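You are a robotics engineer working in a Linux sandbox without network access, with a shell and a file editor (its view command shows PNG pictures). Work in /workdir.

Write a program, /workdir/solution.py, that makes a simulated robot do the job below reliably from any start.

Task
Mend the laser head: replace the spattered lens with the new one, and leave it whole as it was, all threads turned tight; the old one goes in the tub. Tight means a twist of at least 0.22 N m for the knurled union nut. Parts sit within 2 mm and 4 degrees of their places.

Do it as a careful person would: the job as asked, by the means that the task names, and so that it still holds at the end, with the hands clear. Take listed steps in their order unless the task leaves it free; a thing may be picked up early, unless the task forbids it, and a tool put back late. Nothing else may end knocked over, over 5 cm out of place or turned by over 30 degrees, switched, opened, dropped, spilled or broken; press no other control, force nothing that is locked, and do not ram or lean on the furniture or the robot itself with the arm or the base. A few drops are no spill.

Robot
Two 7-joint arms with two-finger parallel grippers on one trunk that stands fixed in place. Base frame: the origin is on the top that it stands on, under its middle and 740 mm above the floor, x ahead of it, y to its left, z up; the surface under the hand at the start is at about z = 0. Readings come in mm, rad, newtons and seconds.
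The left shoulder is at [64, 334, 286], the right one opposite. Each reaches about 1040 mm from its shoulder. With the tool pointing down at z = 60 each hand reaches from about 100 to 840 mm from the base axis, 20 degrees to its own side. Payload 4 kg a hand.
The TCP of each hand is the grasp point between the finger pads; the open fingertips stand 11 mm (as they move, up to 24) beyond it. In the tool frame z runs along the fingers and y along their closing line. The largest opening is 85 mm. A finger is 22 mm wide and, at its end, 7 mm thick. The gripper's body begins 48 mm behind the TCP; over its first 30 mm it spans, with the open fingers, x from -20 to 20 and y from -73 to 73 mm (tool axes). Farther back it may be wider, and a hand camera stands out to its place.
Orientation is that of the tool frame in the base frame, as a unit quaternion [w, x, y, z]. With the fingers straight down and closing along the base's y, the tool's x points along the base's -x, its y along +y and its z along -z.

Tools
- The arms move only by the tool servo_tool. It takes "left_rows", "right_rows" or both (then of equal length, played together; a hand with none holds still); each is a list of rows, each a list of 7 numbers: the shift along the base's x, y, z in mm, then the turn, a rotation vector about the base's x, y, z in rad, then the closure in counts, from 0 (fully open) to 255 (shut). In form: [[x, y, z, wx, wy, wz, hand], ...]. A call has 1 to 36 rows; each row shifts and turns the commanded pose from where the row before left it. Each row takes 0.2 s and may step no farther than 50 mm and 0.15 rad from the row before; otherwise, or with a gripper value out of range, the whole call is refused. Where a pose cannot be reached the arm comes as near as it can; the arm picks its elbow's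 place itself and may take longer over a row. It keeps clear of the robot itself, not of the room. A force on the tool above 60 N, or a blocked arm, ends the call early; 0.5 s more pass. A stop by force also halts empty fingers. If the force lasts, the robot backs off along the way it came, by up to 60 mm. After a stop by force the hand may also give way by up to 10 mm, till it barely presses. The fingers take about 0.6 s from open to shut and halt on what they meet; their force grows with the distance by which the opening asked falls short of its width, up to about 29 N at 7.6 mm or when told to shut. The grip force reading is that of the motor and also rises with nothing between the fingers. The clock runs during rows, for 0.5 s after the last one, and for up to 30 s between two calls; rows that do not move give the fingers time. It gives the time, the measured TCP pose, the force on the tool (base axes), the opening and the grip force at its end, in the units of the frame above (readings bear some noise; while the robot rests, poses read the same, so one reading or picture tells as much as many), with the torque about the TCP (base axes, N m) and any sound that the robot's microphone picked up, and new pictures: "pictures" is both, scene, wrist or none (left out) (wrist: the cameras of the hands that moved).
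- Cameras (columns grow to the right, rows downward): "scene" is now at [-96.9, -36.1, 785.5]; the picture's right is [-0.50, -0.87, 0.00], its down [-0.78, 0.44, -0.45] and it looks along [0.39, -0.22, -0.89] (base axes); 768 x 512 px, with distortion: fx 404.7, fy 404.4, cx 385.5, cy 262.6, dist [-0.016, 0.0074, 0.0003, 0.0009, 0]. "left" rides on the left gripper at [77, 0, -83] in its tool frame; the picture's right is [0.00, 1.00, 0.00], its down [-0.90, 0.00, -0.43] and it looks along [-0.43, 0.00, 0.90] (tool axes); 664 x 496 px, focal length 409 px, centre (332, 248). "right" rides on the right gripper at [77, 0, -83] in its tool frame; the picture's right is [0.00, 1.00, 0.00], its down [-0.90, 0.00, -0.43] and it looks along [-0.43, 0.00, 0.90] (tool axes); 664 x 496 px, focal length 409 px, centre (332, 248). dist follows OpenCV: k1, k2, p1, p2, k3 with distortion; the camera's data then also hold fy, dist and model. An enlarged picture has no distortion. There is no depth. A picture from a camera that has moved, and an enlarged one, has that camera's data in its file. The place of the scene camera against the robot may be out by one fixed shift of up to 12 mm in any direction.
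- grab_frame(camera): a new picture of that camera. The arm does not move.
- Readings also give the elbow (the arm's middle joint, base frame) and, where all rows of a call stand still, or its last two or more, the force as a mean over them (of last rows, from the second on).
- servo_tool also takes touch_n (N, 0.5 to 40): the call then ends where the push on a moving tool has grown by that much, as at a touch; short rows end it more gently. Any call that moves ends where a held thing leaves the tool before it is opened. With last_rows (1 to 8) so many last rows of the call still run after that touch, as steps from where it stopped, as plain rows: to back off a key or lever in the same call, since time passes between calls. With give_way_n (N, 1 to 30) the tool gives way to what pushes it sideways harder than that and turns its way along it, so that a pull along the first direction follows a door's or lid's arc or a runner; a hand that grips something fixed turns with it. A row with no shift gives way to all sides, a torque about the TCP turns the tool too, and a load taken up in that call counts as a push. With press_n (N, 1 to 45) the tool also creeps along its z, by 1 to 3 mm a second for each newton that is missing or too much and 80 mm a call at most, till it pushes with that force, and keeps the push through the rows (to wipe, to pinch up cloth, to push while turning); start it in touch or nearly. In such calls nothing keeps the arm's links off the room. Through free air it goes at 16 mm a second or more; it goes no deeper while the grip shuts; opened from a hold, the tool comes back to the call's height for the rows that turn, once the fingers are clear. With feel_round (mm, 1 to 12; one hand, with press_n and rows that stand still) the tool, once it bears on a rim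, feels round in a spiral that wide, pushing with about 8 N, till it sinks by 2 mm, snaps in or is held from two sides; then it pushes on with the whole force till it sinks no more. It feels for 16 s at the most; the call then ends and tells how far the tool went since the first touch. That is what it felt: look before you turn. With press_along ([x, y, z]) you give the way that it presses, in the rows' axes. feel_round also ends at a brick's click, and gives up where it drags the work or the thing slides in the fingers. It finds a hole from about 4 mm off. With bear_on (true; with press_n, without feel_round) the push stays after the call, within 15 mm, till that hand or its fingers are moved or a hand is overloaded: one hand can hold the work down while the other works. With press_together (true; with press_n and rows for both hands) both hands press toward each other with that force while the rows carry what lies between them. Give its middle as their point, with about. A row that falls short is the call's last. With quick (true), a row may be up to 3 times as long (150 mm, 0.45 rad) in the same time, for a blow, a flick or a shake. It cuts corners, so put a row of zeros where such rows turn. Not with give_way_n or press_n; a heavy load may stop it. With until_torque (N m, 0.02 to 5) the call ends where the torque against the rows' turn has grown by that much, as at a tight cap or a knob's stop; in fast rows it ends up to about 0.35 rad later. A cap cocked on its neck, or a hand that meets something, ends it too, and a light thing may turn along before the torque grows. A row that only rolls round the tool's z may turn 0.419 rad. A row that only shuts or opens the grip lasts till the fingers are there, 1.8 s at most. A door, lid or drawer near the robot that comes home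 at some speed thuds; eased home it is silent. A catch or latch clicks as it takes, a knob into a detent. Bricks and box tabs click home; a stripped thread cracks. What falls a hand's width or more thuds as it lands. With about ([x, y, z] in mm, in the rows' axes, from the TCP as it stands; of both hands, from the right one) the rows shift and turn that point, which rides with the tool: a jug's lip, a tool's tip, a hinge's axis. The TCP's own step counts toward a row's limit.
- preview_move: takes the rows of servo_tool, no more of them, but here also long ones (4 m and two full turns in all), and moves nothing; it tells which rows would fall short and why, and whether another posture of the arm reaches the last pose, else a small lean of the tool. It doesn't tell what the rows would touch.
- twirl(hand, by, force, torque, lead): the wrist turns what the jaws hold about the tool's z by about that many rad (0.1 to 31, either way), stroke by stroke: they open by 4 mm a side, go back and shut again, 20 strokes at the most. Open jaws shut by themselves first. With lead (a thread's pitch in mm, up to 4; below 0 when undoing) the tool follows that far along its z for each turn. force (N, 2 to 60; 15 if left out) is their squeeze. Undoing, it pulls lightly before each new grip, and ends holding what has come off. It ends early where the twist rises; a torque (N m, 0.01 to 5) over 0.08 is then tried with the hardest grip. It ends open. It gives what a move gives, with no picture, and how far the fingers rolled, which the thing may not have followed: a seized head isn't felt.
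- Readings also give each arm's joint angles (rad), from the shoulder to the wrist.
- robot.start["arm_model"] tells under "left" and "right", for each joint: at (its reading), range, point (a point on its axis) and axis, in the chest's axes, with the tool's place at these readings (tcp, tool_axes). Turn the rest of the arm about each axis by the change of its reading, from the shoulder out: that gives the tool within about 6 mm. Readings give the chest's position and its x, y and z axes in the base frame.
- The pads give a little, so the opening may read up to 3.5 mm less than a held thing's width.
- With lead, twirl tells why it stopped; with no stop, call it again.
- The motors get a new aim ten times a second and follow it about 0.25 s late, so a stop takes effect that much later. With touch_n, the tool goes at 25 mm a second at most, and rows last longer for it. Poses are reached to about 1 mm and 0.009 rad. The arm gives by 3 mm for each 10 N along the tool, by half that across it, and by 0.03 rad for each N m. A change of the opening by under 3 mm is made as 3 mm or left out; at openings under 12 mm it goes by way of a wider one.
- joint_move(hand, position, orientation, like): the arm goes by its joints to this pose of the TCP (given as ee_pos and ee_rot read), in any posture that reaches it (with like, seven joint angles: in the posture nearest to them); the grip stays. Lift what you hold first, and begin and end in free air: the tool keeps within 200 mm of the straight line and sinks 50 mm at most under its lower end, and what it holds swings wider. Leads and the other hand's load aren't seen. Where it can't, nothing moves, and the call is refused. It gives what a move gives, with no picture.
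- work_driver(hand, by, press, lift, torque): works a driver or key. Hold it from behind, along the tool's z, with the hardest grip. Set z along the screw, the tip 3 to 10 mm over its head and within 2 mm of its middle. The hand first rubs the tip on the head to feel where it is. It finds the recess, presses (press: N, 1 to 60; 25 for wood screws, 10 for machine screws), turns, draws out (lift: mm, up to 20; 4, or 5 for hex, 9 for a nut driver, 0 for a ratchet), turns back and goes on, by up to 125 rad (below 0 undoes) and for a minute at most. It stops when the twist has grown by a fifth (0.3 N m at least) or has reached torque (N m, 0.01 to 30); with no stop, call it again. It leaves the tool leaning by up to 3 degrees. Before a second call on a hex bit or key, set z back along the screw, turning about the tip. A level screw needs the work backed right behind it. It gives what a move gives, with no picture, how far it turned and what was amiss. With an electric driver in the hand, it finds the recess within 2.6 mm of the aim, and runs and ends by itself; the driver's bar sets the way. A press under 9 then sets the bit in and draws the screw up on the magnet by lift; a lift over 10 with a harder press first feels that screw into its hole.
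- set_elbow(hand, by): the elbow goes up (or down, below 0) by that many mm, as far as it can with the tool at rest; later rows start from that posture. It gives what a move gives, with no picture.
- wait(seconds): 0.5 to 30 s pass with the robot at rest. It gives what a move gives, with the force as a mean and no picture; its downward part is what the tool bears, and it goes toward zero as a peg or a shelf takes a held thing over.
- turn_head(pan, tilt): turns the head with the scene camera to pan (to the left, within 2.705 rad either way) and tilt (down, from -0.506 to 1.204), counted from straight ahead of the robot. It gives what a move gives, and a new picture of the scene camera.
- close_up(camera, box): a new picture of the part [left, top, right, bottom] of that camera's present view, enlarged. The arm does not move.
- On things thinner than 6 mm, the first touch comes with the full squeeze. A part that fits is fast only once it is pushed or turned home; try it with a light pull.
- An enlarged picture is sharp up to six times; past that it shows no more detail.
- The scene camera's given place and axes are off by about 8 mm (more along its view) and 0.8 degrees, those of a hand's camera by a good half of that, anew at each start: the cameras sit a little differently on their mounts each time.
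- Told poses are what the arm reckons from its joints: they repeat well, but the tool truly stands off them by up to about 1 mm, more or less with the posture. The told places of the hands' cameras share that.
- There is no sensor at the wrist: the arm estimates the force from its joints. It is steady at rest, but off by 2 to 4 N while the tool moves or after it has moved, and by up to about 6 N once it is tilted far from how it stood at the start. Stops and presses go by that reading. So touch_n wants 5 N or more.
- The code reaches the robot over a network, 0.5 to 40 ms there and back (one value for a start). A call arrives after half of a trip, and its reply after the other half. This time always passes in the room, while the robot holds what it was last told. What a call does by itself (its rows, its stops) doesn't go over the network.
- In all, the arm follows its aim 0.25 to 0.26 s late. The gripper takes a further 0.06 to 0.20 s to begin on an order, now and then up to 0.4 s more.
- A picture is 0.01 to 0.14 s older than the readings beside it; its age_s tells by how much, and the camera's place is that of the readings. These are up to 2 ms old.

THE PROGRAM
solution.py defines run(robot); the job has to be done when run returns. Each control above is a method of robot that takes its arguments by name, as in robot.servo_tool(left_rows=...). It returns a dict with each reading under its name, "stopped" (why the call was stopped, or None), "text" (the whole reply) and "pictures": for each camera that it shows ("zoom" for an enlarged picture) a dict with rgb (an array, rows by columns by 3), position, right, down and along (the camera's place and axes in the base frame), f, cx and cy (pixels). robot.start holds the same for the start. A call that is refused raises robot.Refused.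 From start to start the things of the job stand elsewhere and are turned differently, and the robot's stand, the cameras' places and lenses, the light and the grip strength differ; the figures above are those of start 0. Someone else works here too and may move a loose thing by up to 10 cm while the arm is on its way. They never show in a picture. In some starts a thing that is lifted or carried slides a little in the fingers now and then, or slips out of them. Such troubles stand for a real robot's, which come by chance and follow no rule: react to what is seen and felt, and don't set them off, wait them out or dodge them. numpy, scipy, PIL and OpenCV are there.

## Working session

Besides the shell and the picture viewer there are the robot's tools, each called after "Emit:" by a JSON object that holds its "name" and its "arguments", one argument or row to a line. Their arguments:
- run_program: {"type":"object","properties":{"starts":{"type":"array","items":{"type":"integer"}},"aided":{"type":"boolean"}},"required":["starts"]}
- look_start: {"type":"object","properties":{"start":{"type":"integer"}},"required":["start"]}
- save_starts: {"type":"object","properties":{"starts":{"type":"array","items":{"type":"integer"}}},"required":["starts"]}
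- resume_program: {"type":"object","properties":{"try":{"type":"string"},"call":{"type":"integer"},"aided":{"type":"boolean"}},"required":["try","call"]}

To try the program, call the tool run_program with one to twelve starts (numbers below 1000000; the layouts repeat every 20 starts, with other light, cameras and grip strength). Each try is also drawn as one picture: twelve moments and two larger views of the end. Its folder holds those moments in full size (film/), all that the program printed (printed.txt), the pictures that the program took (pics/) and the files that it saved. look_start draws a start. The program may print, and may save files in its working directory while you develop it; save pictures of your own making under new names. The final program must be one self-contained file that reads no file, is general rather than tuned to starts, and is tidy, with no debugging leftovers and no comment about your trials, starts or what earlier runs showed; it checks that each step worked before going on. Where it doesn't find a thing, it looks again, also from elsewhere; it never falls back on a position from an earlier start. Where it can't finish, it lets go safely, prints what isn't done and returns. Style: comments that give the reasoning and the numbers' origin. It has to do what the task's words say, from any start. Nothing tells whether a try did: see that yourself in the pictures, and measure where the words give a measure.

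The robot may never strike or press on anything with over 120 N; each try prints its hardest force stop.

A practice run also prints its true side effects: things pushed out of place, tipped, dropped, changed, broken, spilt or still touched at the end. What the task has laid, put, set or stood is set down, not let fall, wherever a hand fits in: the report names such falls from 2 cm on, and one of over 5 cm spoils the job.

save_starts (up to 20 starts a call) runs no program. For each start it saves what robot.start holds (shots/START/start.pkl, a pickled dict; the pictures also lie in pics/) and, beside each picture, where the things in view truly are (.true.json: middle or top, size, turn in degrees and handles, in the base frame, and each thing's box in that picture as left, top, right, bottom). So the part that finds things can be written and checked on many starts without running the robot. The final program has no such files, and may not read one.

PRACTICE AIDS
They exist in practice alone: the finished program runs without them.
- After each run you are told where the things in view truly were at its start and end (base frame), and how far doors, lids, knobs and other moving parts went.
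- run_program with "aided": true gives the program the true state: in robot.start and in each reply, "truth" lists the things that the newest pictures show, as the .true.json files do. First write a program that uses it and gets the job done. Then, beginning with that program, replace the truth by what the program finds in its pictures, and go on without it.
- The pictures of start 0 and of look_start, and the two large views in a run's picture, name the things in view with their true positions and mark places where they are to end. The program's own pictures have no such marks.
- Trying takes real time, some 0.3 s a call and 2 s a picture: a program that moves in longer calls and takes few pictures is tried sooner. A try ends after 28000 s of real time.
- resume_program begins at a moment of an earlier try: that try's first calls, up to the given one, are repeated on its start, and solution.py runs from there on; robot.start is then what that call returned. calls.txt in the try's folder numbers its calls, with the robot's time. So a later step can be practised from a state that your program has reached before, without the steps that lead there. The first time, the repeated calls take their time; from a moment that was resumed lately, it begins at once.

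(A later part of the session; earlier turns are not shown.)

```bash
cd /workdir; ls; ls src dev; wc -l src/*; cat src/a_head.py src/b_vision.py
```

```text
dev
out.txt
pics
runs
shots
solution.py
src
start0
dev:
base.py
build.sh
dbg.py
e1.py
e10.py
e11.py
e12.py
e13.py
e2.py
e3.py
e4.py
e5.py
e6.py
e7.py
e8.py
e9.py
ed.py
ev.py
ev2.py
hook.sh
lg.sh
m.py
sh.py
show.py
vt.py
x1.py
x2.py
x3.py
x4.py
x5.py
x6.py
x7.py
x8.py

src:
a_head.py
b_vision.py
c_find.py
d_arm.py
e_room.py
f_job.py
  101 src/a_head.py
  258 src/b_vision.py
  172 src/c_find.py
  210 src/d_arm.py
  112 src/e_room.py
  827 src/f_job.py
 1680 total
"""Mend the laser head: nut off, nozzle off, spattered lens into the tub, new lens in, nozzle on, nut tight.

Lengths are in mm, angles in rad, forces in N, and places in the base frame, unless said otherwise.
"""
from collections import namedtuple
from contextlib import suppress
from itertools import product

import cv2
import numpy as np
from scipy.optimize import least_squares
from scipy.spatial.transform import Rotation

UP = np.array([0.0, 0.0, 1.0])
AROUND = np.radians(np.arange(0, 360, 15))    # the headings that a search tries
RING = np.c_[np.cos(AROUND), np.sin(AROUND), 0 * AROUND]


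class Setback(Exception):
    """One attempt went wrong; the step can be tried again."""


class Slip(Setback):
    """The part in the fingers has left them."""

    def __init__(self, part):
        super().__init__(f"the {part.name} slipped out of the fingers")
        self.part = part


class Trouble(Exception):
    """A step could not be done, though it was tried again."""


# ---------------------------------------------------------------- geometry

def turn(vector):
    return Rotation.from_rotvec(vector).as_matrix()


def turn_of(matrix):
    return Rotation.from_matrix(matrix).as_rotvec()


def unit(v):
    v = np.asarray(v, float)
    return v / np.maximum(np.linalg.norm(v, axis=-1, keepdims=True), 1e-12)


def norm(v):
    return float(np.linalg.norm(v))


def wrap(angle):
    return (angle + np.pi) % (2 * np.pi) - np.pi


def at(place, z):
    return np.array([place[0], place[1], z], float)


def angle_between(a, b):
    return float(np.arctan2(norm(np.cross(a, b)), np.dot(a, b)))


def swing(a, b):
    """The shortest turn that takes direction a to direction b, as a rotation vector."""
    about = np.cross(a, b)
    if norm(about) < 1e-9:
        about = np.cross(a, [0.6, 0.8, 0.0] if abs(a[2]) > 0.5 else UP)
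    return unit(about) * angle_between(a, b)


class Pose(namedtuple("Pose", "foot axis")):
    """Where a round part is: the middle of its underside, and the direction from there to its top."""

    @property
    def axes(self):
        return turn(swing(UP, self.axis))

    @property
    def tilt(self):
        return angle_between(self.axis, UP)

    def point(self, height):
        return self.foot + height * self.axis

    def lifted(self, by):
        return Pose(self.foot + by * UP, self.axis)

    def changed(self, step):
        """Shifted by step[:3] and leant by step[3:]."""
        return Pose(self.foot + step[:3], unit(self.axes @ [step[3], step[4], 1.0]))

    def seen_from(self, origin, axes):
        return Pose(axes.T @ (self.foot - origin), axes.T @ self.axis)

    def carried_by(self, origin, axes):
        return Pose(origin + axes @ self.foot, axes @ self.axis)


# ---------------------------------------------------------------- the parts' shapes

class Shape:
    """A solid of revolution, given by its outline: (radius, height, stuff of the face up to the next point)."""

    def __init__(self, *outlines):
        faces = [(a, b) for line in outlines for a, b in zip(line, line[1:])]
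        self.r0, self.z0, self.r1, self.z1 = np.array([[*a[:2], *b[:2]] for a, b in faces], float).T
        self.stuff = np.array([a[2] for a, _ in faces] + ["air"])
        self.rings = sorted({p[:2] for line in outlines for p in line if p[0] > 0})
        self.radius, self.height = self.r0.max(), self.z0.max()

    def cast(self, eye, rays):
        """For each ray from the eye (in the shape's own axes): how far it gets, and the face it meets (-1: none)."""
        flat = self.z0 == self.z1
        slope = (self.r1 - self.r0) / np.where(flat, 1.0, self.z1 - self.z0)
        dx, dy, dz = rays.T[:, :, None]
        r_eye = self.r0 + slope * (eye[2] - self.z0)
        a = dx ** 2 + dy ** 2 - (slope * dz) ** 2
        b = eye[0] * dx + eye[1] * dy - r_eye * slope * dz
        c = eye[0] ** 2 + eye[1] ** 2 - r_eye ** 2
        with np.errstate(all="ignore"):
            t = (self.z0 - eye[2]) / dz
            r = np.hypot(eye[0] + t * dx, eye[1] + t * dy)
            reach = np.where(flat & (t > 0) & ((r - self.r0) * (r - self.r1) <= 0), t, np.inf)
            for sign in (-1, 1):
                t = (-b + sign * np.sqrt(b * b - a * c)) / a
                z = eye[2] + t * dz
                reach = np.where(~flat & (t > 0) & (t < reach) & ((z - self.z0) * (z - self.z1) <= 0), t, reach)
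        nearest = reach.min(axis=1)
        return nearest, np.where(np.isfinite(nearest), reach.argmin(axis=1), -1)

    def points(self, pose, spacing=8.0):
        """Points all over its surface."""
        count = int(max(self.height, self.radius) / spacing) + 2
        r, z = (np.linspace(a, b, count).reshape(-1, 1) for a, b in ((self.r0, self.r1), (self.z0, self.z1)))
        a = np.linspace(0, 2 * np.pi, int(2 * np.pi * self.radius / spacing), endpoint=False)
        return pose.foot + np.stack([r * np.cos(a), r * np.sin(a), z + 0 * a], -1).reshape(-1, 3) @ pose.axes.T

    def resting(self, spot, axis):
        """Its pose with its axis this way, its middle over the spot and its lowest point on it."""
        lowest = min(z * axis[2] - r * norm(axis[:2]) for r, z in self.rings)
        return Pose(at(spot - axis * self.height / 2, spot[2] - lowest), axis)

    def lines(self, eye, spacing):
        """Points, with their tangents, on all rims and on the flanks' outlines as seen from the eye."""
        points, tangents = [], []
        for r, z in self.rings:
            a = np.linspace(0, 2 * np.pi, max(16, int(2 * np.pi * r / spacing)), endpoint=False)
            points.append(np.c_[r * np.cos(a), r * np.sin(a), np.full(len(a), z)])
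            tangents.append(np.c_[-np.sin(a), np.cos(a), 0 * a])
        for r0, z0, r1, z1 in zip(self.r0, self.z0, self.r1, self.z1):
            count = int(abs(z1 - z0) / spacing)
            grazing = (r0 + (r1 - r0) * (eye[2] - z0) / (z1 - z0)) / max(norm(eye[:2]), 1e-6) if count else 1
            if abs(grazing) < 1:
                for a in np.arctan2(eye[1], eye[0]) + np.arccos(grazing) * np.array([-1, 1]):
                    ends = np.array([[r * np.cos(a), r * np.sin(a), z] for r, z in ((r0, z0), (r1, z1))])
                    points.append(ends[0] + np.outer((np.arange(count) + 0.5) / count, ends[1] - ends[0]))
                    tangents.append(np.tile(unit(ends[1] - ends[0]), (count, 1)))
        return np.vstack(points), np.vstack(tangents)


def raised(outline, by):
    return [(r, z + by, stuff) for r, z, stuff in outline]


# The outlines are measured in enlarged pictures of the parts.
LENS_OUTLINE = [(0, 7.2, "glass"), (13.1, 7.2, "blue"), (13.1, 14, "blue"), (14.1, 15, "blue"), (17.45, 15, "blue"),
                (17.95, 14.5, "blue"), (17.95, 0.6, "blue"), (17.35, 0, "blue"), (14.1, 0, "blue"), (13.1, 1, "blue"),
                (13.1, 4, "glass"), (0, 4, "")]
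NOZZLE_OUTLINE = [(0, 70, "hollow"), (1.8, 70, "hollow"), (1.8, 84, "copper"), (4, 84, "copper"),
                  (10.65, 60.2, "copper"), (10.35, 55.5, "steel"), (10.9, 55, "steel"), (10.9, 17.6, "brass"),
                  (17.92, 17.6, "brass"), (17.92, 6, "brass"), (12.5, 6, "brass"), (12.5, 0, "brass"),
                  (7.6, 0, "bore"), (7.6, 17, "bore"), (0, 17, "")]
NUT_OUTLINE = [(12, 32, "hollow"), (12, 34.3, "dark"), (13, 35, "dark"), (25.7, 35, "dark"), (26.2, 34.5, "dark"),
               (26.2, 30, "dark"), (26.7, 29.5, "dark"), (26.7, 0.8, "dark"), (25.8, 0, "dark"), (22.5, 0, "hollow"),
               (22.5, 32, "hollow"), (12, 32, "")]
NECK_OUTLINE = [(0, 97, "window"), (11.9, 97, "window"), (11.9, 99, "steel"), (18.5, 99, "steel"),
                (18.5, 101, "steel"), (19.7, 102, "steel"), (22, 102, "steel"), (22, 90, "steel"), (0, 90, "")]


# ---------------------------------------------------------------- pictures

USUAL_GREEN = np.float32([95, 130, 105])


def ramp(x, low, high):
    return np.clip((x - low) / (high - low), 0, 1)


def camera_axes(picture):
    return np.array([picture["right"], picture["down"], picture["along"]], float).T


def bench_colour(picture):
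    """The bench's green as this camera shows it in this light."""
    pixels = picture["rgb"][::4, ::4].reshape(-1, 3).astype(np.float32)
    green = pixels[(pixels[:, 1] > 1.15 * pixels[:, 0]) & (pixels[:, 1] > 1.04 * pixels[:, 2])]
    return np.median(green, axis=0) if len(green) > 500 else USUAL_GREEN


class View:
    """A picture with its camera's place and axes (columns: right, down, along)."""

    def __init__(self, picture, eye, axes, bench, hidden=()):
        self.eye, self.axes, self.f = eye, axes, picture["f"]
        self.centre = np.array([picture["cx"], picture["cy"]]) - 0.5    # counted from the first pixel's middle
        self.rgb = cv2.GaussianBlur(picture["rgb"].astype(np.float32), (0, 0), 0.7)
        self.bench = bench
        self.clear = np.ones(self.rgb.shape[:2], np.uint8)
        for corners in hidden:
            ahead = corners[(corners - eye) @ axes[:, 2] > 5]
            cv2.fillConvexPoly(self.clear, cv2.convexHull(self.project(ahead).astype(np.int32)), 0)
        self.maps = {}

    def project(self, points):
        d = (np.asarray(points) - self.eye) @ self.axes
        return self.centre + self.f * d[..., :2] / np.maximum(d[..., 2:], 1e-3)

    def rays(self, pixels):
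        d = (np.asarray(pixels, float) - self.centre) / self.f
        return unit(np.concatenate([d, np.ones_like(d[..., :1])], axis=-1) @ self.axes.T)

    def on_level(self, pixels, z):
        rays = self.rays(pixels)
        return self.eye + rays * (z - self.eye[2]) / np.minimum(rays[..., 2:], -1e-3)

    def scale(self, points):
        """Pixels to the mm at these points."""
        return self.f / np.maximum((np.asarray(points) - self.eye) @ self.axes[:, 2], 1e-3)

    @staticmethod
    def sample(image, pixels):
        pixels = np.clip(pixels, -9999, 9999).astype(np.float32)
        pixels = pixels if pixels.ndim == 3 else pixels[:, None]
        return cv2.remap(image, pixels[..., 0], pixels[..., 1], cv2.INTER_LINEAR, borderValue=0)

    def shows(self, pixels):
        """Which of these pixels lie in the picture and are not behind the fingers."""
        return self.sample(self.clear, pixels).reshape(pixels.shape[:-1]) > 0

    def like(self, stuff):
        """How much each pixel has this stuff's colour, 0 to 1; None for stuff without a colour of its own.

        The colours are first scaled so that the bench has its usual green, which takes out light and cast.
        """
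        if stuff not in self.maps:
            r, g, b = np.moveaxis(self.rgb * (USUAL_GREEN / self.bench), 2, 0)
            top = np.maximum(np.maximum(r, g), b) + 8
            green = g - (r + b) / 2
            tests = {
                "bench": lambda: ramp((g - np.maximum(r, b)) / top, 0.04, 0.10) * ramp(green, 9, 15),
                "blue": lambda: ramp((b - g) / top, 0.17, 0.33) * ramp((b - r) / top, 0.2, 0.4),
                "window": lambda: ramp(r, 90, 50),
                "hollow": lambda: ramp(top, 60, 30),
                "red": lambda: ramp((r - g) / top, 0.25, 0.4) * ramp((g - b) / top, 0.11, 0.05),
                "copper": lambda: ramp((r - g) / top, 0.18, 0.32) * ramp((g - b) / top, 0.05, 0.13),
                "brass": lambda: ramp((np.minimum(r, g) - b) / top, 0.17, 0.33) * ramp((r - g) / top, 0.42, 0.3),
                "dark": lambda: ramp(top, 150, 115) * ramp(green, 19, 9) * ramp(abs(r - b) / top, 0.3, 0.18),
            }
            self.maps[stuff] = tests[stuff]().astype(np.float32) if stuff in tests else None
        return self.maps[stuff]


def meet(view, shape, pose, pixels):
    """How far the rays of these pixels get, and which faces of the shape they meet."""
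    return shape.cast(pose.axes.T @ (view.eye - pose.foot), view.rays(pixels) @ pose.axes)


Edges = namedtuple("Edges", "points normals targets tried")


def find_edges(view, shape, pose, reach, screens=()):
    """Look across each visible border between two stuffs, up to reach mm either way, for where it truly is."""
    points, tangents = shape.lines(pose.axes.T @ (view.eye - pose.foot), 1.5)
    world = pose.foot + points @ pose.axes.T
    pixels = view.project(world)
    normals = unit((view.project(world + 0.1 * tangents @ pose.axes.T) - pixels)[:, ::-1] * [1, -1])
    across = normals * view.scale(world)[:, None]    # one mm across the border, in pixels
    distance = np.linalg.norm(world - view.eye, axis=1)
    (far_a, face_a), (far_b, face_b) = (meet(view, shape, pose, pixels + s * across) for s in (-0.1, 0.1))
    stuff_a, stuff_b = shape.stuff[face_a], shape.stuff[face_b]
    keep = (stuff_a != stuff_b) & (np.minimum(far_a, far_b) > distance - 3)
    keep &= view.shows(pixels - 1.5 * across) & view.shows(pixels + 1.5 * across)
    for other in screens:
        for s in (-2, 2):
            keep &= meet(view, *other, pixels + s * across)[0] > distance
    coloured = [s for s in set(shape.stuff) if view.like(s) is not None]
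    keep &= np.isin(stuff_a, coloured) | np.isin(stuff_b, coloured)
    points, pixels, normals, across, stuff_a, stuff_b = (
        v[keep] for v in (points, pixels, normals, across, stuff_a, stuff_b))
    if not len(points):
        return Edges(points, normals, pixels, 0)
    grain = 1 / view.scale(pose.foot)    # one pixel, in mm
    reach = max(reach, 1.5 * grain)
    step = max(0.06, reach / 30)
    half = int(np.ceil(max(0.8, reach / 4, 2 * grain) / step))
    offsets = np.arange(-int(reach / step) - half, int(reach / step) + half + 1) * step
    track = pixels[:, None] + offsets[None, :, None] * across[:, None]
    seen = view.shows(track)

    def rise(signal, width):
        """Mean after less mean before, for each offset within reach."""
        total = np.cumsum(signal, axis=1) - signal / 2
        part = lambda k: total[:, half + k:total.shape[1] - half + k]
        return (part(width) - 2 * part(0) + part(-width)) / width

    colours, width = view.sample(view.rgb, track), min(half, max(1, int(max(0.2, grain) / step)))
    steep = np.linalg.norm(rise(colours, width), axis=2)
    # Dark grey against steel or shadow shows only as a step in the light, of a tenth or so.
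    contrast = steep / (np.linalg.norm(colours[:, half:-half], axis=2) + 30)
    score = 0.45 * ((stuff_a == "dark") | (stuff_b == "dark"))[:, None] * ramp(contrast, 0.03, 0.12)
    for stuff in coloured:
        side = (stuff_b == stuff).astype(float) - (stuff_a == stuff)
        score = score + side[:, None] * rise(view.sample(view.like(stuff), track), half)
    score = score * (seen[:, :-2 * half] & seen[:, 2 * half:])
    inner = offsets[half:-half]
    best = (score * (1 - 0.3 * (inner / reach) ** 2)).argmax(axis=1)
    good = score.max(axis=1) > 0.3
    # The colour maps are not linear in the light, so the steepest change of the colour itself sets the place.
    steep = steep * (abs(inner - inner[best][:, None]) <= max(0.4, 2 * width * step))
    weight = np.maximum(steep - 0.6 * steep.max(axis=1, keepdims=True), 0) + 1e-9
    found = (weight * inner).sum(axis=1) / weight.sum(axis=1)
    return Edges(points[good], normals[good], (pixels + found[:, None] * across)[good], len(points))


def misfit(view, pose, edges):
    """How far, in mm, the shape's borders lie from those found."""
    world = pose.foot + edges.points @ pose.axes.T
    return ((view.project(world) - edges.targets) * edges.normals).sum(axis=1) / view.scale(world)


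FREE = np.array([30, 30, 10, 0.4, 0.4])          # how far a fit may stray from its guess: x, y, z, two leans
LEVEL = np.array([30, 30, 10, 1e-4, 1e-4])
STANDING = np.array([30, 30, 0.02, 1e-4, 1e-4])


def fit(view, shape, guess, freedom=FREE, reach=6.0, screens=()):
    """The pose that lays the shape's borders on the picture's, and the share of them that then agree."""
    step, pose, agree = np.zeros(5), guess, 0.0
    for span in [reach] + [s for s in (6.0, 4.0, 2.5, 1.5, 1.0, 0.7) if s <= reach]:
        edges = find_edges(view, shape, pose, span, screens)
        if len(edges.points) < 12:
            return pose, 0.0
        spread = max(span / 5, 0.4 / view.scale(pose.foot))
        # Height and lean show only in small differences, so they stay near the guess until the rest is close.
        scale = freedom * [1, 1, *[min(1, 1 / span ** 2)] * 3]
        for _ in range(4):
            base = misfit(view, guess.changed(step), edges)
            slopes = np.array([misfit(view, guess.changed(step + 1e-4 * e), edges) - base for e in np.eye(5)]).T / 1e-4
            weight = 0.2 / (spread ** 2 + base ** 2)    # neighbouring points err alike: five count as one
            step = step - np.linalg.solve(slopes.T @ (weight[:, None] * slopes) + np.diag(scale ** -2),
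                                          slopes.T @ (weight * base) + step / scale ** 2)
        pose = guess.changed(step)
        agree = (abs(misfit(view, pose, edges)) < max(0.5, 0.8 / view.scale(pose.foot))).sum() / max(edges.tried, 40)
    return pose, agree
```

```bash
cd /workdir; cat src/c_find.py
```

```text
def coverage(view, shape, pose, screens=()):
    """How well the picture's colours fill the shape and end with it: their overlap over their union."""
    middle = pose.point((shape.height + shape.z0.min()) / 2)
    size = (np.hypot(shape.radius, (shape.height - shape.z0.min()) / 2) + 4) * view.scale(middle)
    steps = np.linspace(-size, size, 28)
    pixels = view.project(middle) + np.stack(np.meshgrid(steps, steps), axis=-1).reshape(-1, 2)
    reach, face = meet(view, shape, pose, pixels)
    seen = view.shows(pixels)
    for other in screens:
        seen &= meet(view, *other, pixels)[0] >= np.minimum(reach, norm(middle - view.eye))
    stuff = shape.stuff[face]
    both = either = hidden = 0.0
    for name in set(shape.stuff) & {"blue", "copper", "brass", "dark", "window"}:
        wanted, found = stuff == name, view.sample(view.like(name), pixels)[:, 0]
        both += found[seen & wanted].sum()
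        either += (seen & wanted).sum() + found[seen & (face < 0)].sum() / 2
        hidden += (~seen & wanted).sum()
    return both / max(either, hidden / 2, 1)


def spots(view, stuff, radius, level):
    """The middles, in pixels, of patches of this stuff with about this radius, the plainest first."""
    size = radius * view.scale(view.on_level(np.array(view.clear.shape[::-1]) / 2, level))
    shrink = min(1.0, 6 / size)
    patch = cv2.resize(view.like(stuff) * view.clear, None, fx=shrink, fy=shrink, interpolation=cv2.INTER_AREA)
    patch = cv2.morphologyEx(patch, cv2.MORPH_CLOSE, cv2.getStructuringElement(cv2.MORPH_ELLIPSE, (9, 9)))    # rings
    patch = cv2.GaussianBlur(patch, (0, 0), 0.7 * size * shrink) - cv2.GaussianBlur(patch, (0, 0), 1.6 * size * shrink)
    rows, columns = np.nonzero((patch == cv2.dilate(patch, np.ones((7, 7)))) & (patch > 0.06))
    order = np.argsort(-patch[rows, columns])[:12]
    return (np.c_[columns, rows][order] + 0.5) / shrink - 0.5


Sighting = namedtuple("Sighting", "sure pose")


def best_sighting(sightings):
    return max(sightings, key=lambda found: found.sure, default=Sighting(0.0, None))


def crossing(eyes, points):
    """Where sightings of one point best agree: each is some seven times surer across its ray than along it."""
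    weights = [np.eye(3) - 0.98 * np.outer(ray, ray) for ray in unit(np.subtract(points, eyes))]
    return np.linalg.solve(sum(weights), sum(weight @ point for weight, point in zip(weights, points)))


class Part:
    """A loose round part: how it looks, how it is gripped, and where it was last seen."""

    outline = None
    seat = None      # height of its underside on the whole head
    colour = None    # the stuff by which it is picked out,
    patch = None     # and the height and radius of that stuff on it
    width = None     # the opening that the fingers read on it
    tip = None       # height of the fingertips over its underside, in a square grip
    waist = None     # height of the pads' middle in a leant grip
    lean = 0.8       # the most that the fingers can lean on it as it stands, with the camera clear of the bench
    sag = 0.0        # how far its axis points down when it lies on its side
    propped = 0.8    # its tilt, roughly, when it leans on something

    def __init__(self, name):
        self.name, self.shape = name, Shape(self.outline)
        # This far behind any grip on it, the fingertips are clear of it.
        self.depth = max(self.shape.height - self.tip, np.hypot(self.shape.radius, self.shape.height / 2) + 5) + 12
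        self.pose = None
        self.seated = False    # whether it sits right on the head

    @property
    def middle(self):
        return self.pose.point(self.shape.height / 2)

    def lying(self, heading):
        """Its axis when it lies on its side with its top toward this heading."""
        return unit([np.cos(heading), np.sin(heading), -np.tan(self.sag)])

    def grasp(self, pose, axes):
        """The TCP's place for gripping it at this pose with the tool turned so."""
        along = -np.dot(axes[:, 2], pose.axis)
        # The pads meet its axis 5 mm behind their tips. Their corners must stay off the end that it may stand on.
        height, spare = self.waist, 4 + 5 * abs(along) + 9 * np.sqrt(max(1 - along ** 2, 0))
        if along > 0.99:
            height = self.tip + 5
        elif abs(along) > 0.4:
            height = max(height, spare) if along > 0 else min(height, self.shape.height - spare)
        return pose.point(height) - (fingertip(self.width) - 5) * axes[:, 2]

    def fit_to(self, view, guess, reach, screens):
        return fit(view, self.shape, guess, FREE, reach, screens)

    def judge(self, view, guess, reach, screens=()):
        """Fit it near the guess; gives the pose and how well edges and colours bear that out, 0 to 1."""
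        pose, agree = self.fit_to(view, guess, reach, screens)
        sure = min(agree, coverage(view, self.shape, pose, screens))
        dbg("judge", self.name, guess.foot, "->", pose.foot, "tilt", np.degrees(pose.tilt), agree, sure)  #D
        return Sighting(sure, pose)

    def sightings(self, view, level, possible, screens):
        """Its poses, resting at about this height, that the picture suggests at pixels where that is possible."""
        propped = [np.sin(self.propped), 0, np.cos(self.propped)]
        axes = [UP, *map(self.lying, AROUND), *(turn(heading * UP) @ propped for heading in AROUND[::2])]
        heights = [level + self.shape.resting(np.zeros(3), axis).point(self.patch[0])[2] for axis in axes]
        for pixel in filter(possible, spots(view, self.colour, self.patch[1], heights[0])):
            guesses = [Pose(view.on_level(pixel, z) - self.patch[0] * axis, axis) for z, axis in zip(heights, axes)]
            fill = [coverage(view, self.shape, guess, screens) for guess in guesses]
            tried = 8 if view.scale(guesses[0].foot) > 2.5 else 2    # only a near view tells the ways of lying apart
            for k in {0, *np.argsort(fill)[-tried:]}:
                if fill[k] > max(0.25, 0.5 * max(fill)):
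                    yield self.judge(view, guesses[k], 8.0, screens)

    def alike(self, a, b, shift, lean=np.pi):
        """Whether two of its poses differ by less than this, leaving aside which end is which."""
        middles = [pose.point(self.shape.height / 2) for pose in (a, b)]
        return norm(middles[0] - middles[1]) < shift and abs(np.dot(a.axis, b.axis)) >= np.cos(lean)


class Lens(Part):
    outline, seat, colour, patch = LENS_OUTLINE, 99.0, "blue", (8, 18)
    width, tip, waist, lean = 35.4, 5.5, 7.5, 0.6

    def __init__(self, name, clean):
        super().__init__(name)
        self.clean = clean

    def fit_to(self, view, guess, reach, screens):
        """Its two faces differ only in how deep the glass lies, which shows from near by when it lies flat."""
        pose, agree = super().fit_to(view, guess, reach, screens)
        middle, way = pose.point(self.waist), np.sign(pose.axis[2]) * UP
        if self.clean and agree > 0.4 and view.scale(middle) > 3 and middle[2] < 18 and abs(pose.axis[2]) > 0.95:
            (_, same), (flipped, better) = (fit(view, self.shape, Pose(middle - self.waist * axis, axis), LEVEL, 2.5,
                                                screens) for axis in (way, -way))
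            if better > max(same + 0.05, agree - 0.1):
                pose, agree = flipped, better
        return pose, agree if self.has_its_glass(view, pose) else 0.0

    def has_its_glass(self, view, pose):
        """The new lens's glass is bluish and the spattered one's brown; where none shows, it may be either."""
        pixels = view.project(pose.point(5.5) + np.mgrid[-9:10:2, -9:10:2, 0:1].reshape(3, -1).T @ pose.axes.T)
        pixels = pixels[(self.shape.stuff[meet(view, self.shape, pose, pixels)[1]] == "glass") & view.shows(pixels)]
        if len(pixels) < 12:
            return True
        red, _, blue = np.median(view.sample(view.rgb, pixels)[:, 0], axis=0) * USUAL_GREEN / view.bench
        return (blue > 0.85 * red) == self.clean


class Nozzle(Part):
    outline, seat, colour, patch = NOZZLE_OUTLINE, 108.0, "copper", (66, 10)
    width, tip, waist = 22.0, 26.0, 37.0
    sag = 0.17    # from its collar down to its cone
    propped = 1.1


class Nut(Part):
    outline, seat, colour, patch = NUT_OUTLINE, 96.0, "dark", (17.5, 26.7)
    # The square grip is shallow, so that the nozzle's tip stays clear of the palm as the nut goes over it.
    width, tip, waist = 53.5, 24.0, 17.5

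    def fit_to(self, view, guess, reach, screens):
        """Its outline is the same end for end, but only its top is evenly lit from the rim inward."""
        pose, agree = super().fit_to(view, guess, reach, screens)
        facing = np.dot(pose.axis, unit(view.eye - pose.point(self.waist)))
        end = pose.point(self.shape.height * (facing > 0))
        inner, rim = (view.project(end + radius * RING @ pose.axes.T) for radius in (18.5, 24.3))
        seen = view.shows(inner) & view.shows(rim)
        if agree > 0.2 and abs(facing) > 0.3 and seen.sum() > 5:
            inner, rim = (view.sample(view.rgb, pixels[seen]).sum(axis=-1) + 1 for pixels in (inner, rim))
            even = abs(np.median(inner / rim) - 1) < 0.25    # the top gives 0.9 to 1.1, the mouth mostly under 0.6
            if even != (facing > 0):
                flipped, better = super().fit_to(view, Pose(pose.point(self.shape.height), -pose.axis), 4.0, screens)
                if better > agree or not even:
                    return flipped, better
        return pose, agree
```

```bash
cd /workdir; cat src/d_arm.py src/e_room.py
```

```text
# ---------------------------------------------------------------- the arms

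SHOULDER = np.array([64.0, 334.0, 286.0])    # the left one
FINGERS_DOWN = np.diag([1.0, -1.0, -1.0])    # the camera's side of the tool toward the base's x
WINDING = 2.4       # the wrist turns this far either way before the elbow has to sink for it
TURN_STEP = 0.14    # a row may turn by 0.15


def tool_axes(heading, along=-UP):
    """The tool with its camera's side toward this heading, then leant so that the fingers point along."""
    return turn(swing(-UP, along)) @ turn(heading * UP) @ FINGERS_DOWN


def heading_of(axes):
    side = turn(swing(axes[:, 2], -UP)) @ axes[:, 0]
    return np.arctan2(side[1], side[0])


def swivelled(place, axes, centre, by):
    """The tool's pose turned about the upright through this point."""
    return centre + turn(by * UP) @ (place - centre), turn(by * UP) @ axes


def fingertip(gap):
    """How far the tips stand beyond the TCP: they swing on 57 mm links, from 11 mm (open) to 24 mm (shut)."""
    return 11 + 57.15 * (np.sqrt(1 - (gap / 114.3 - 0.1) ** 2) - 0.765)


def finger_hulls(gap):
    """Corners, in the tool's axes, of the pads, the fingers' backs, the links and the palm, with a little to spare."""
    y, z = gap / 2, fingertip(gap)
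    outlines = ([(11.5, y, z), (11.5, y + 8, z), (11.5, y, z - 39), (11.5, y + 8, z - 39)],
                [(8, y + 6, z - 8), (8, y + 13, z - 14), (14, y + 20, z - 42), (14, y + 3, z - 42)],
                [(18, y + 4, z - 42), (18, y + 16, z - 42), (20, y + 1, -70), (20, y + 33, z - 56), (20, y + 33, -70)],
                [(22, 0, -47), (22, 25, -47), (22, 0, -70), (22, 25, -70)])
    return [np.array([(sx * a, sy * b, c) for a, b, c in outline for sx in (-1, 1)])
            for outline in outlines for sy in (-1, 1)]


def hand_points(gap):
    """Points all over the hand, in the tool's axes: fingers, palm, wrist and camera."""
    points = [(hull[:, None] + t * (hull[None] - hull[:, None])).reshape(-1, 3)
              for hull in finger_hulls(gap) for t in (0.25, 0.5)]
    points += [radius * RING + z * UP for radius, z in (
        (20, -48), (42, -78), (48, -110), (50, -150), (60, -220), (65, -270), (70, -320))]
    points += [radius * RING + [82, 0, z] for radius, z in ((0, -61), (20, -66), (32, -85), (32, -105))]
    return np.unique(np.vstack(points).round(), axis=0)


class Arm:
    def __init__(self, robot, side):
        self.robot, self.side = robot, side
        self.sign = 1 if side == "left" else -1
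        self.shoulder = SHOULDER * [1, self.sign, 1]
        self.note(robot.start)
        self.aim, self.closure = (self.place, self.axes), 0
        picture = robot.start["pictures"][side]
        self.camera = self.axes.T @ (picture["position"] - self.place), self.axes.T @ camera_axes(picture)
        self.green = bench_colour(picture)
        self.head = None    # the head's axis as this arm finds it, once its camera is calibrated
        self.load = None    # the part in its fingers,
        self.grip = None    # and that part's pose in the tool's axes

    def note(self, reply):
        def read(name):
            return np.array(reply[f"{self.side}_{name}"], float)
        self.place, self.axes = read("ee_pos"), Rotation.from_quat(read("ee_rot")[[1, 2, 3, 0]]).as_matrix()
        self.force, self.torque, self.gap = read("ft_force"), read("ft_torque"), float(read("finger_gap"))
        self.elbow, self.wrist_turn = read("elbow"), -self.sign * read("joint angles")[6]

    @property
    def twist(self):
        """The torque on the tool about the head's axis, in N m."""
        return (self.torque + np.cross(self.place - self.head, self.force) / 1000)[2]

    # Reach and the wrist's winding

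    def to_wrist(self, place, axes):
        return place - 309.5 * axes[:, 2] - self.shoulder

    def reaches(self, place, axes):
        """The elbow folds to 230 mm and stretches to 735 mm; this keeps some way from both."""
        return 243 < norm(self.to_wrist(place, axes)) < 710

    def bearing(self, place, axes):
        return np.arctan2(*self.to_wrist(place, axes)[1::-1])

    def winding(self, place, axes):
        """How far the wrist is turned from its middle, where the camera is on the side away from the shoulder."""
        return wrap(heading_of(axes) - self.bearing(place, axes))

    def wound(self, place, winding):
        """The tool's axes, fingers down, with the wrist turned so far."""
        return tool_axes(self.bearing(place, FINGERS_DOWN) + winding)

    def raise_elbow(self):
        """Leant moves can leave the elbow out to the side, where it meets the mast and hems the wrist in."""
        aside = np.dot(self.elbow - self.shoulder, unit(np.cross(UP, self.to_wrist(self.place, self.axes))))
        dbg("elbow", self.side, aside, self.elbow) if abs(aside) > 60 else None  #D
        if abs(aside) > 120:
            with suppress(self.robot.Refused):
                self.note(self.robot.set_elbow(hand=self.side, by=300))
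                dbg("   raised", self.elbow, self.place - self.aim[0])  #D

    # Moves

    def path(self, stops, step=45.0, turn_step=TURN_STEP):
        """Poses, one for each row, through these stops; the wrist never winds over its ends."""
        place, axes = self.aim
        winding = self.wrist_turn + wrap(self.winding(place, axes) - self.wrist_turn)
        poses = []
        for to, to_axes in stops:
            bearing_change = wrap(self.bearing(to, to_axes) - self.bearing(place, axes))
            twist = wrap(heading_of(to_axes) - heading_of(axes))
            if abs(twist) > 0.05:
                twist = self.winding(to, to_axes) - winding + bearing_change
            lean, to_lean = swing(-UP, axes[:, 2]), swing(-UP, to_axes[:, 2])
            count = int(max(norm(to - place) / step, (abs(twist) + norm(to_lean - lean)) / turn_step)) + 1
            for t in np.arange(1, count + 1) / count:
                poses.append((place + t * (to - place), turn(lean + t * (to_lean - lean))
                              @ turn((heading_of(axes) + t * twist) * UP) @ FINGERS_DOWN))
            place, axes, winding = to, to_axes, winding + twist - bearing_change
        return poses

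    def rows(self, poses):
        """The robot takes each shift to the nearest 0.1 mm; with the places rounded, nothing is lost over the rows."""
        return [[*(b[0].round(1) - a[0].round(1)).tolist(), *turn_of(b[1] @ a[1].T).tolist(), self.closure]
                for a, b in zip([self.aim] + poses, poses)]

    def can_follow(self, stops):
        rows = self.rows(self.path(stops, 150.0, 0.7))
        return "every row is in reach" in self.robot.preview_move(**{self.side + "_rows": rows})["text"]

    def follow(self, poses, **stop_at):
        """Play these poses. Tells whether the touch or torque asked for ended it; other stops are setbacks."""
        far = norm(poses[-1][0] - self.aim[0]) > 30
        for first in range(0, len(poses), 36):
            batch = poses[first:first + 36]
            reply = self.robot.servo_tool(**{self.side + "_rows": self.rows(batch)}, **stop_at)
            self.note(reply)
            self.aim = batch[-1]
            short = norm(self.place - self.aim[0]) > 8 or norm(turn_of(self.axes @ self.aim[1].T)) > 0.15
            if reply["stopped"] or short:
                self.aim = self.place, self.axes
            if self.load and (self.gap < self.load.width - 6 or "left the tool" in (reply["stopped"] or "")):
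                part, self.load = self.load, None
                part.pose = self.grip.carried_by(self.place, self.axes)
                raise Slip(part)
            if reply["stopped"] and stop_at:
                return True
            if reply["stopped"] or short:
                raise Setback(f"the {self.side} arm did not get where it should")
        # After a stop, the arm's own aim and the one kept here differ a little; moves through the air take that out.
        if far and not stop_at:
            place, axes = self.aim
            self.aim = place + 0.3 * (self.place - place), turn(0.3 * turn_of(self.axes @ axes.T)) @ axes
        return False

    def go(self, place, axes=None, step=45.0, **stop_at):
        return self.follow(self.path([(place, self.aim[1] if axes is None else axes)], step), **stop_at)

    def wind(self, winding):
        self.roll(winding - self.winding(*self.aim))

    def advance(self, by, step=45.0, **stop_at):
        """Move along the fingers."""
        return self.go(self.aim[0] + by * self.aim[1][:, 2], step=step, **stop_at)

    def roll(self, by, rise=0.0, **stop_at):
        """Turn about the tool's own axis, counterclockwise from behind the hand.

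        The rows are no longer than other turns: in faster ones the elbow swings out to help the wrist.
        """
        (place, axes), count = self.aim, int(abs(by) / TURN_STEP) + 1
        return self.follow([(place - t * rise * axes[:, 2], axes @ turn(-t * by * UP))
                            for t in np.arange(1, count + 1) / count], **stop_at)

    def swivel(self, by):
        """Turn about the head's axis, counterclockwise from above."""
        count = int(abs(by) / 0.05) + 1
        self.follow([swivelled(*self.aim, self.head, t * by) for t in np.arange(1, count + 1) / count])

    def open_to(self, gap):
        self.closure = int(np.clip(round(255 * (1 - gap / 85)), 0, 255))
        self.follow([self.aim])

    # Pictures

    def view(self, picture):
        hidden = [self.place + hull @ self.axes.T for hull in finger_hulls(self.gap)]
        return View(picture, self.place + self.axes @ self.camera[0], self.axes @ self.camera[1], self.green, hidden)

    def look(self):
        picture = self.robot.grab_frame(camera=self.side)["pictures"][self.side]
        self.green = bench_colour(picture)
        return dbg_view(self, self.view(picture), picture)  #D
        return self.view(picture)

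    def look_at(self, point, radius):
        """An enlarged picture of all within this radius of a point."""
        picture = self.robot.start["pictures"][self.side]
        whole, size = self.view(picture), np.array(picture["rgb"].shape[1::-1])
        half = np.minimum(radius * whole.scale(point) * size / size[1], size / 2)
        middle = np.clip(whole.project(point), half, size - half)
        box = [int(v) for v in (*(middle - half), *(middle + half))]
        picture = self.robot.close_up(camera=self.side, box=box)["pictures"]["zoom"]
        return dbg_view(self, self.view(picture), picture)  #D
        return self.view(picture)


# ---------------------------------------------------------------- the bench

CELL = 2.0
CORNER = np.array([-100.0, -650.0])    # the map covers all that the arms reach in front of the robot
GRID = np.stack(np.meshgrid(CORNER[0] + CELL * np.arange(450), CORNER[1] + CELL * np.arange(650), indexing="ij"), -1)
FROM_MAST, FROM_ARM = np.linalg.norm(GRID, axis=-1), np.hypot(GRID[..., 0] - SHOULDER[0], abs(GRID[..., 1]) - SHOULDER[1])

# Half length, half width and height of the head's plate, body, side plates and hose fittings.
HEAD_BOXES = [(50, 65, 11), (32, 32, 90), (20, 46, 46), (47, 18, 40)]
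TUB_HALF, TUB_RIM, TUB_FLOOR = np.array([52.5, 47.5]), 32.0, 4.0


def cells(points):
    index = np.rint((np.asarray(points)[..., :2] - CORNER) / CELL).astype(int)
    return tuple(np.moveaxis(np.clip(index, 0, np.array(GRID.shape[:2]) - 1), -1, 0))


def disc(radius):
    return cv2.getStructuringElement(cv2.MORPH_ELLIPSE, (2 * round(radius / CELL) + 1,) * 2)


def distance_to(mask):
    return CELL * cv2.distanceTransform((~mask).astype(np.uint8), cv2.DIST_L2, 5)


def in_box(points, middle, heading, half):
    local = (points - middle[:2]) @ turn(heading * UP)[:2, :2]
    return (abs(local) <= half).all(axis=-1)


def from_above(view, stuff, z):
    """The picture's colour map laid out on the bench's grid, at this height."""
    pixels = view.project(np.dstack([GRID, np.full(GRID.shape[:2], z)]))
    return (view.sample(view.like(stuff), pixels) > 0.5) & view.shows(pixels)


def find_tub(view, near=None):
    """The tub's middle and heading, from its red rim; None unless the picture shows the whole of it."""
    red = cv2.morphologyEx(from_above(view, "red", TUB_RIM).astype(np.uint8), cv2.MORPH_CLOSE, disc(4))
    found = []
    for outline in cv2.findContours(red, cv2.RETR_EXTERNAL, cv2.CHAIN_APPROX_SIMPLE)[0]:
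        middle, size, degrees = cv2.minAreaRect((CORNER + CELL * outline[:, 0, ::-1]).astype(np.float32))
        # The near wall's outside shows too, and adds up to 20 mm on the camera's side.
        if 85 < min(size) and max(size) < 128 and cv2.contourArea(outline) * CELL ** 2 > 0.5 * size[0] * size[1]:
            found.append((np.array(middle), np.radians(degrees) + (np.pi / 2 if size[1] > size[0] else 0)))
    near = view.eye if near is None else near
    return min(found, key=lambda tub: norm(tub[0] - near[:2]), default=None)


class Bench:
    """What stands where: bare top, head, tub, leaflet and loose parts, as heights on a grid."""

    def __init__(self, views, head):
        self.head = head
        self.bare = np.any([from_above(view, "bench", 0.0) for view in views], axis=0)
        self.bare = cv2.morphologyEx(self.bare.astype(np.uint8), cv2.MORPH_CLOSE, disc(3)) > 0    # scratches
        self.tub = None
        # The robot's mast, its foot, and the arms' bases under their shoulders stand on the bench too.
        robot = np.select([FROM_MAST < 42, FROM_MAST < 60, FROM_ARM < 70], [270.0, 40.0, 270.0])
        self.fixed = np.max([self.leaflet(), self.head_heights(), robot], axis=0)

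    def head_heights(self):
        near = np.linalg.norm(GRID - self.head[:2], axis=-1) < 85
        heading = min(np.radians(np.arange(0, 180, 2)),
                      key=lambda h: self.bare[near][in_box(GRID[near], self.head, h, HEAD_BOXES[0][:2])].sum())
        neck = 102 * (np.linalg.norm(GRID - self.head[:2], axis=-1) < 23)
        return np.max([neck] + [box[2] * in_box(GRID, self.head, heading, box[:2]) for box in HEAD_BOXES], axis=0)

    def leaflet(self):
        """The leaflet leans back from its foot, 265 mm up in 150; its foot is the longest straight end of the green."""
        large = cv2.morphologyEx((~self.bare).astype(np.uint8), cv2.MORPH_OPEN, disc(70)) > 0
        offset = GRID - self.head[:2]
        border = offset[large & (distance_to(self.bare) <= CELL) & (np.linalg.norm(offset, axis=-1) < 450)]
        lines = []
        for heading in np.radians(np.arange(-50, 51)):
            back = np.array([np.cos(heading), np.sin(heading)])
            votes, depths = np.histogram(border @ back, np.arange(60, 360, 2))
            votes = np.convolve(votes, [1, 1, 1], "same")
            lines.append((votes.max(), depths[votes.argmax()], heading))
        votes, depth, heading = max(lines)
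        dbg("leaflet", votes, depth, np.degrees(heading))  #D
        if votes * CELL < 100:
            return 270.0 * large
        behind = offset @ [np.cos(heading), np.sin(heading)] - depth
        return np.clip(10 + behind * 265 / 150, 0, 270) * ~self.bare

    def heights(self, parts):
        top = self.fixed.astype(np.float32)
        if self.tub:
            walls = in_box(GRID, *self.tub, TUB_HALF) & ~in_box(GRID, *self.tub, TUB_HALF - 5)
            top = np.maximum(top, TUB_RIM * walls + TUB_FLOOR * (in_box(GRID, *self.tub, TUB_HALF) & ~walls))
        for part in parts:
            points = part.shape.points(part.pose, CELL)
            np.maximum.at(top, cells(points), points[:, 2])
        return top.astype(np.float32)


class Room:
    """Tells how far a hand keeps from all that stands on the bench."""

    def __init__(self, heights):
        self.heights = heights
        self.layers = []
        for margin in (2, 4, 6, 10, 14, 20):
            grown = cv2.dilate(heights, disc(margin))
            self.layers.append((margin, grown + np.where(grown > 12, margin, 1.0)))

    def clearance(self, points):
        index = cells(points)
        return max([margin for margin, top in self.layers if (points[:, 2] >= top[index]).all()], default=0)
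```

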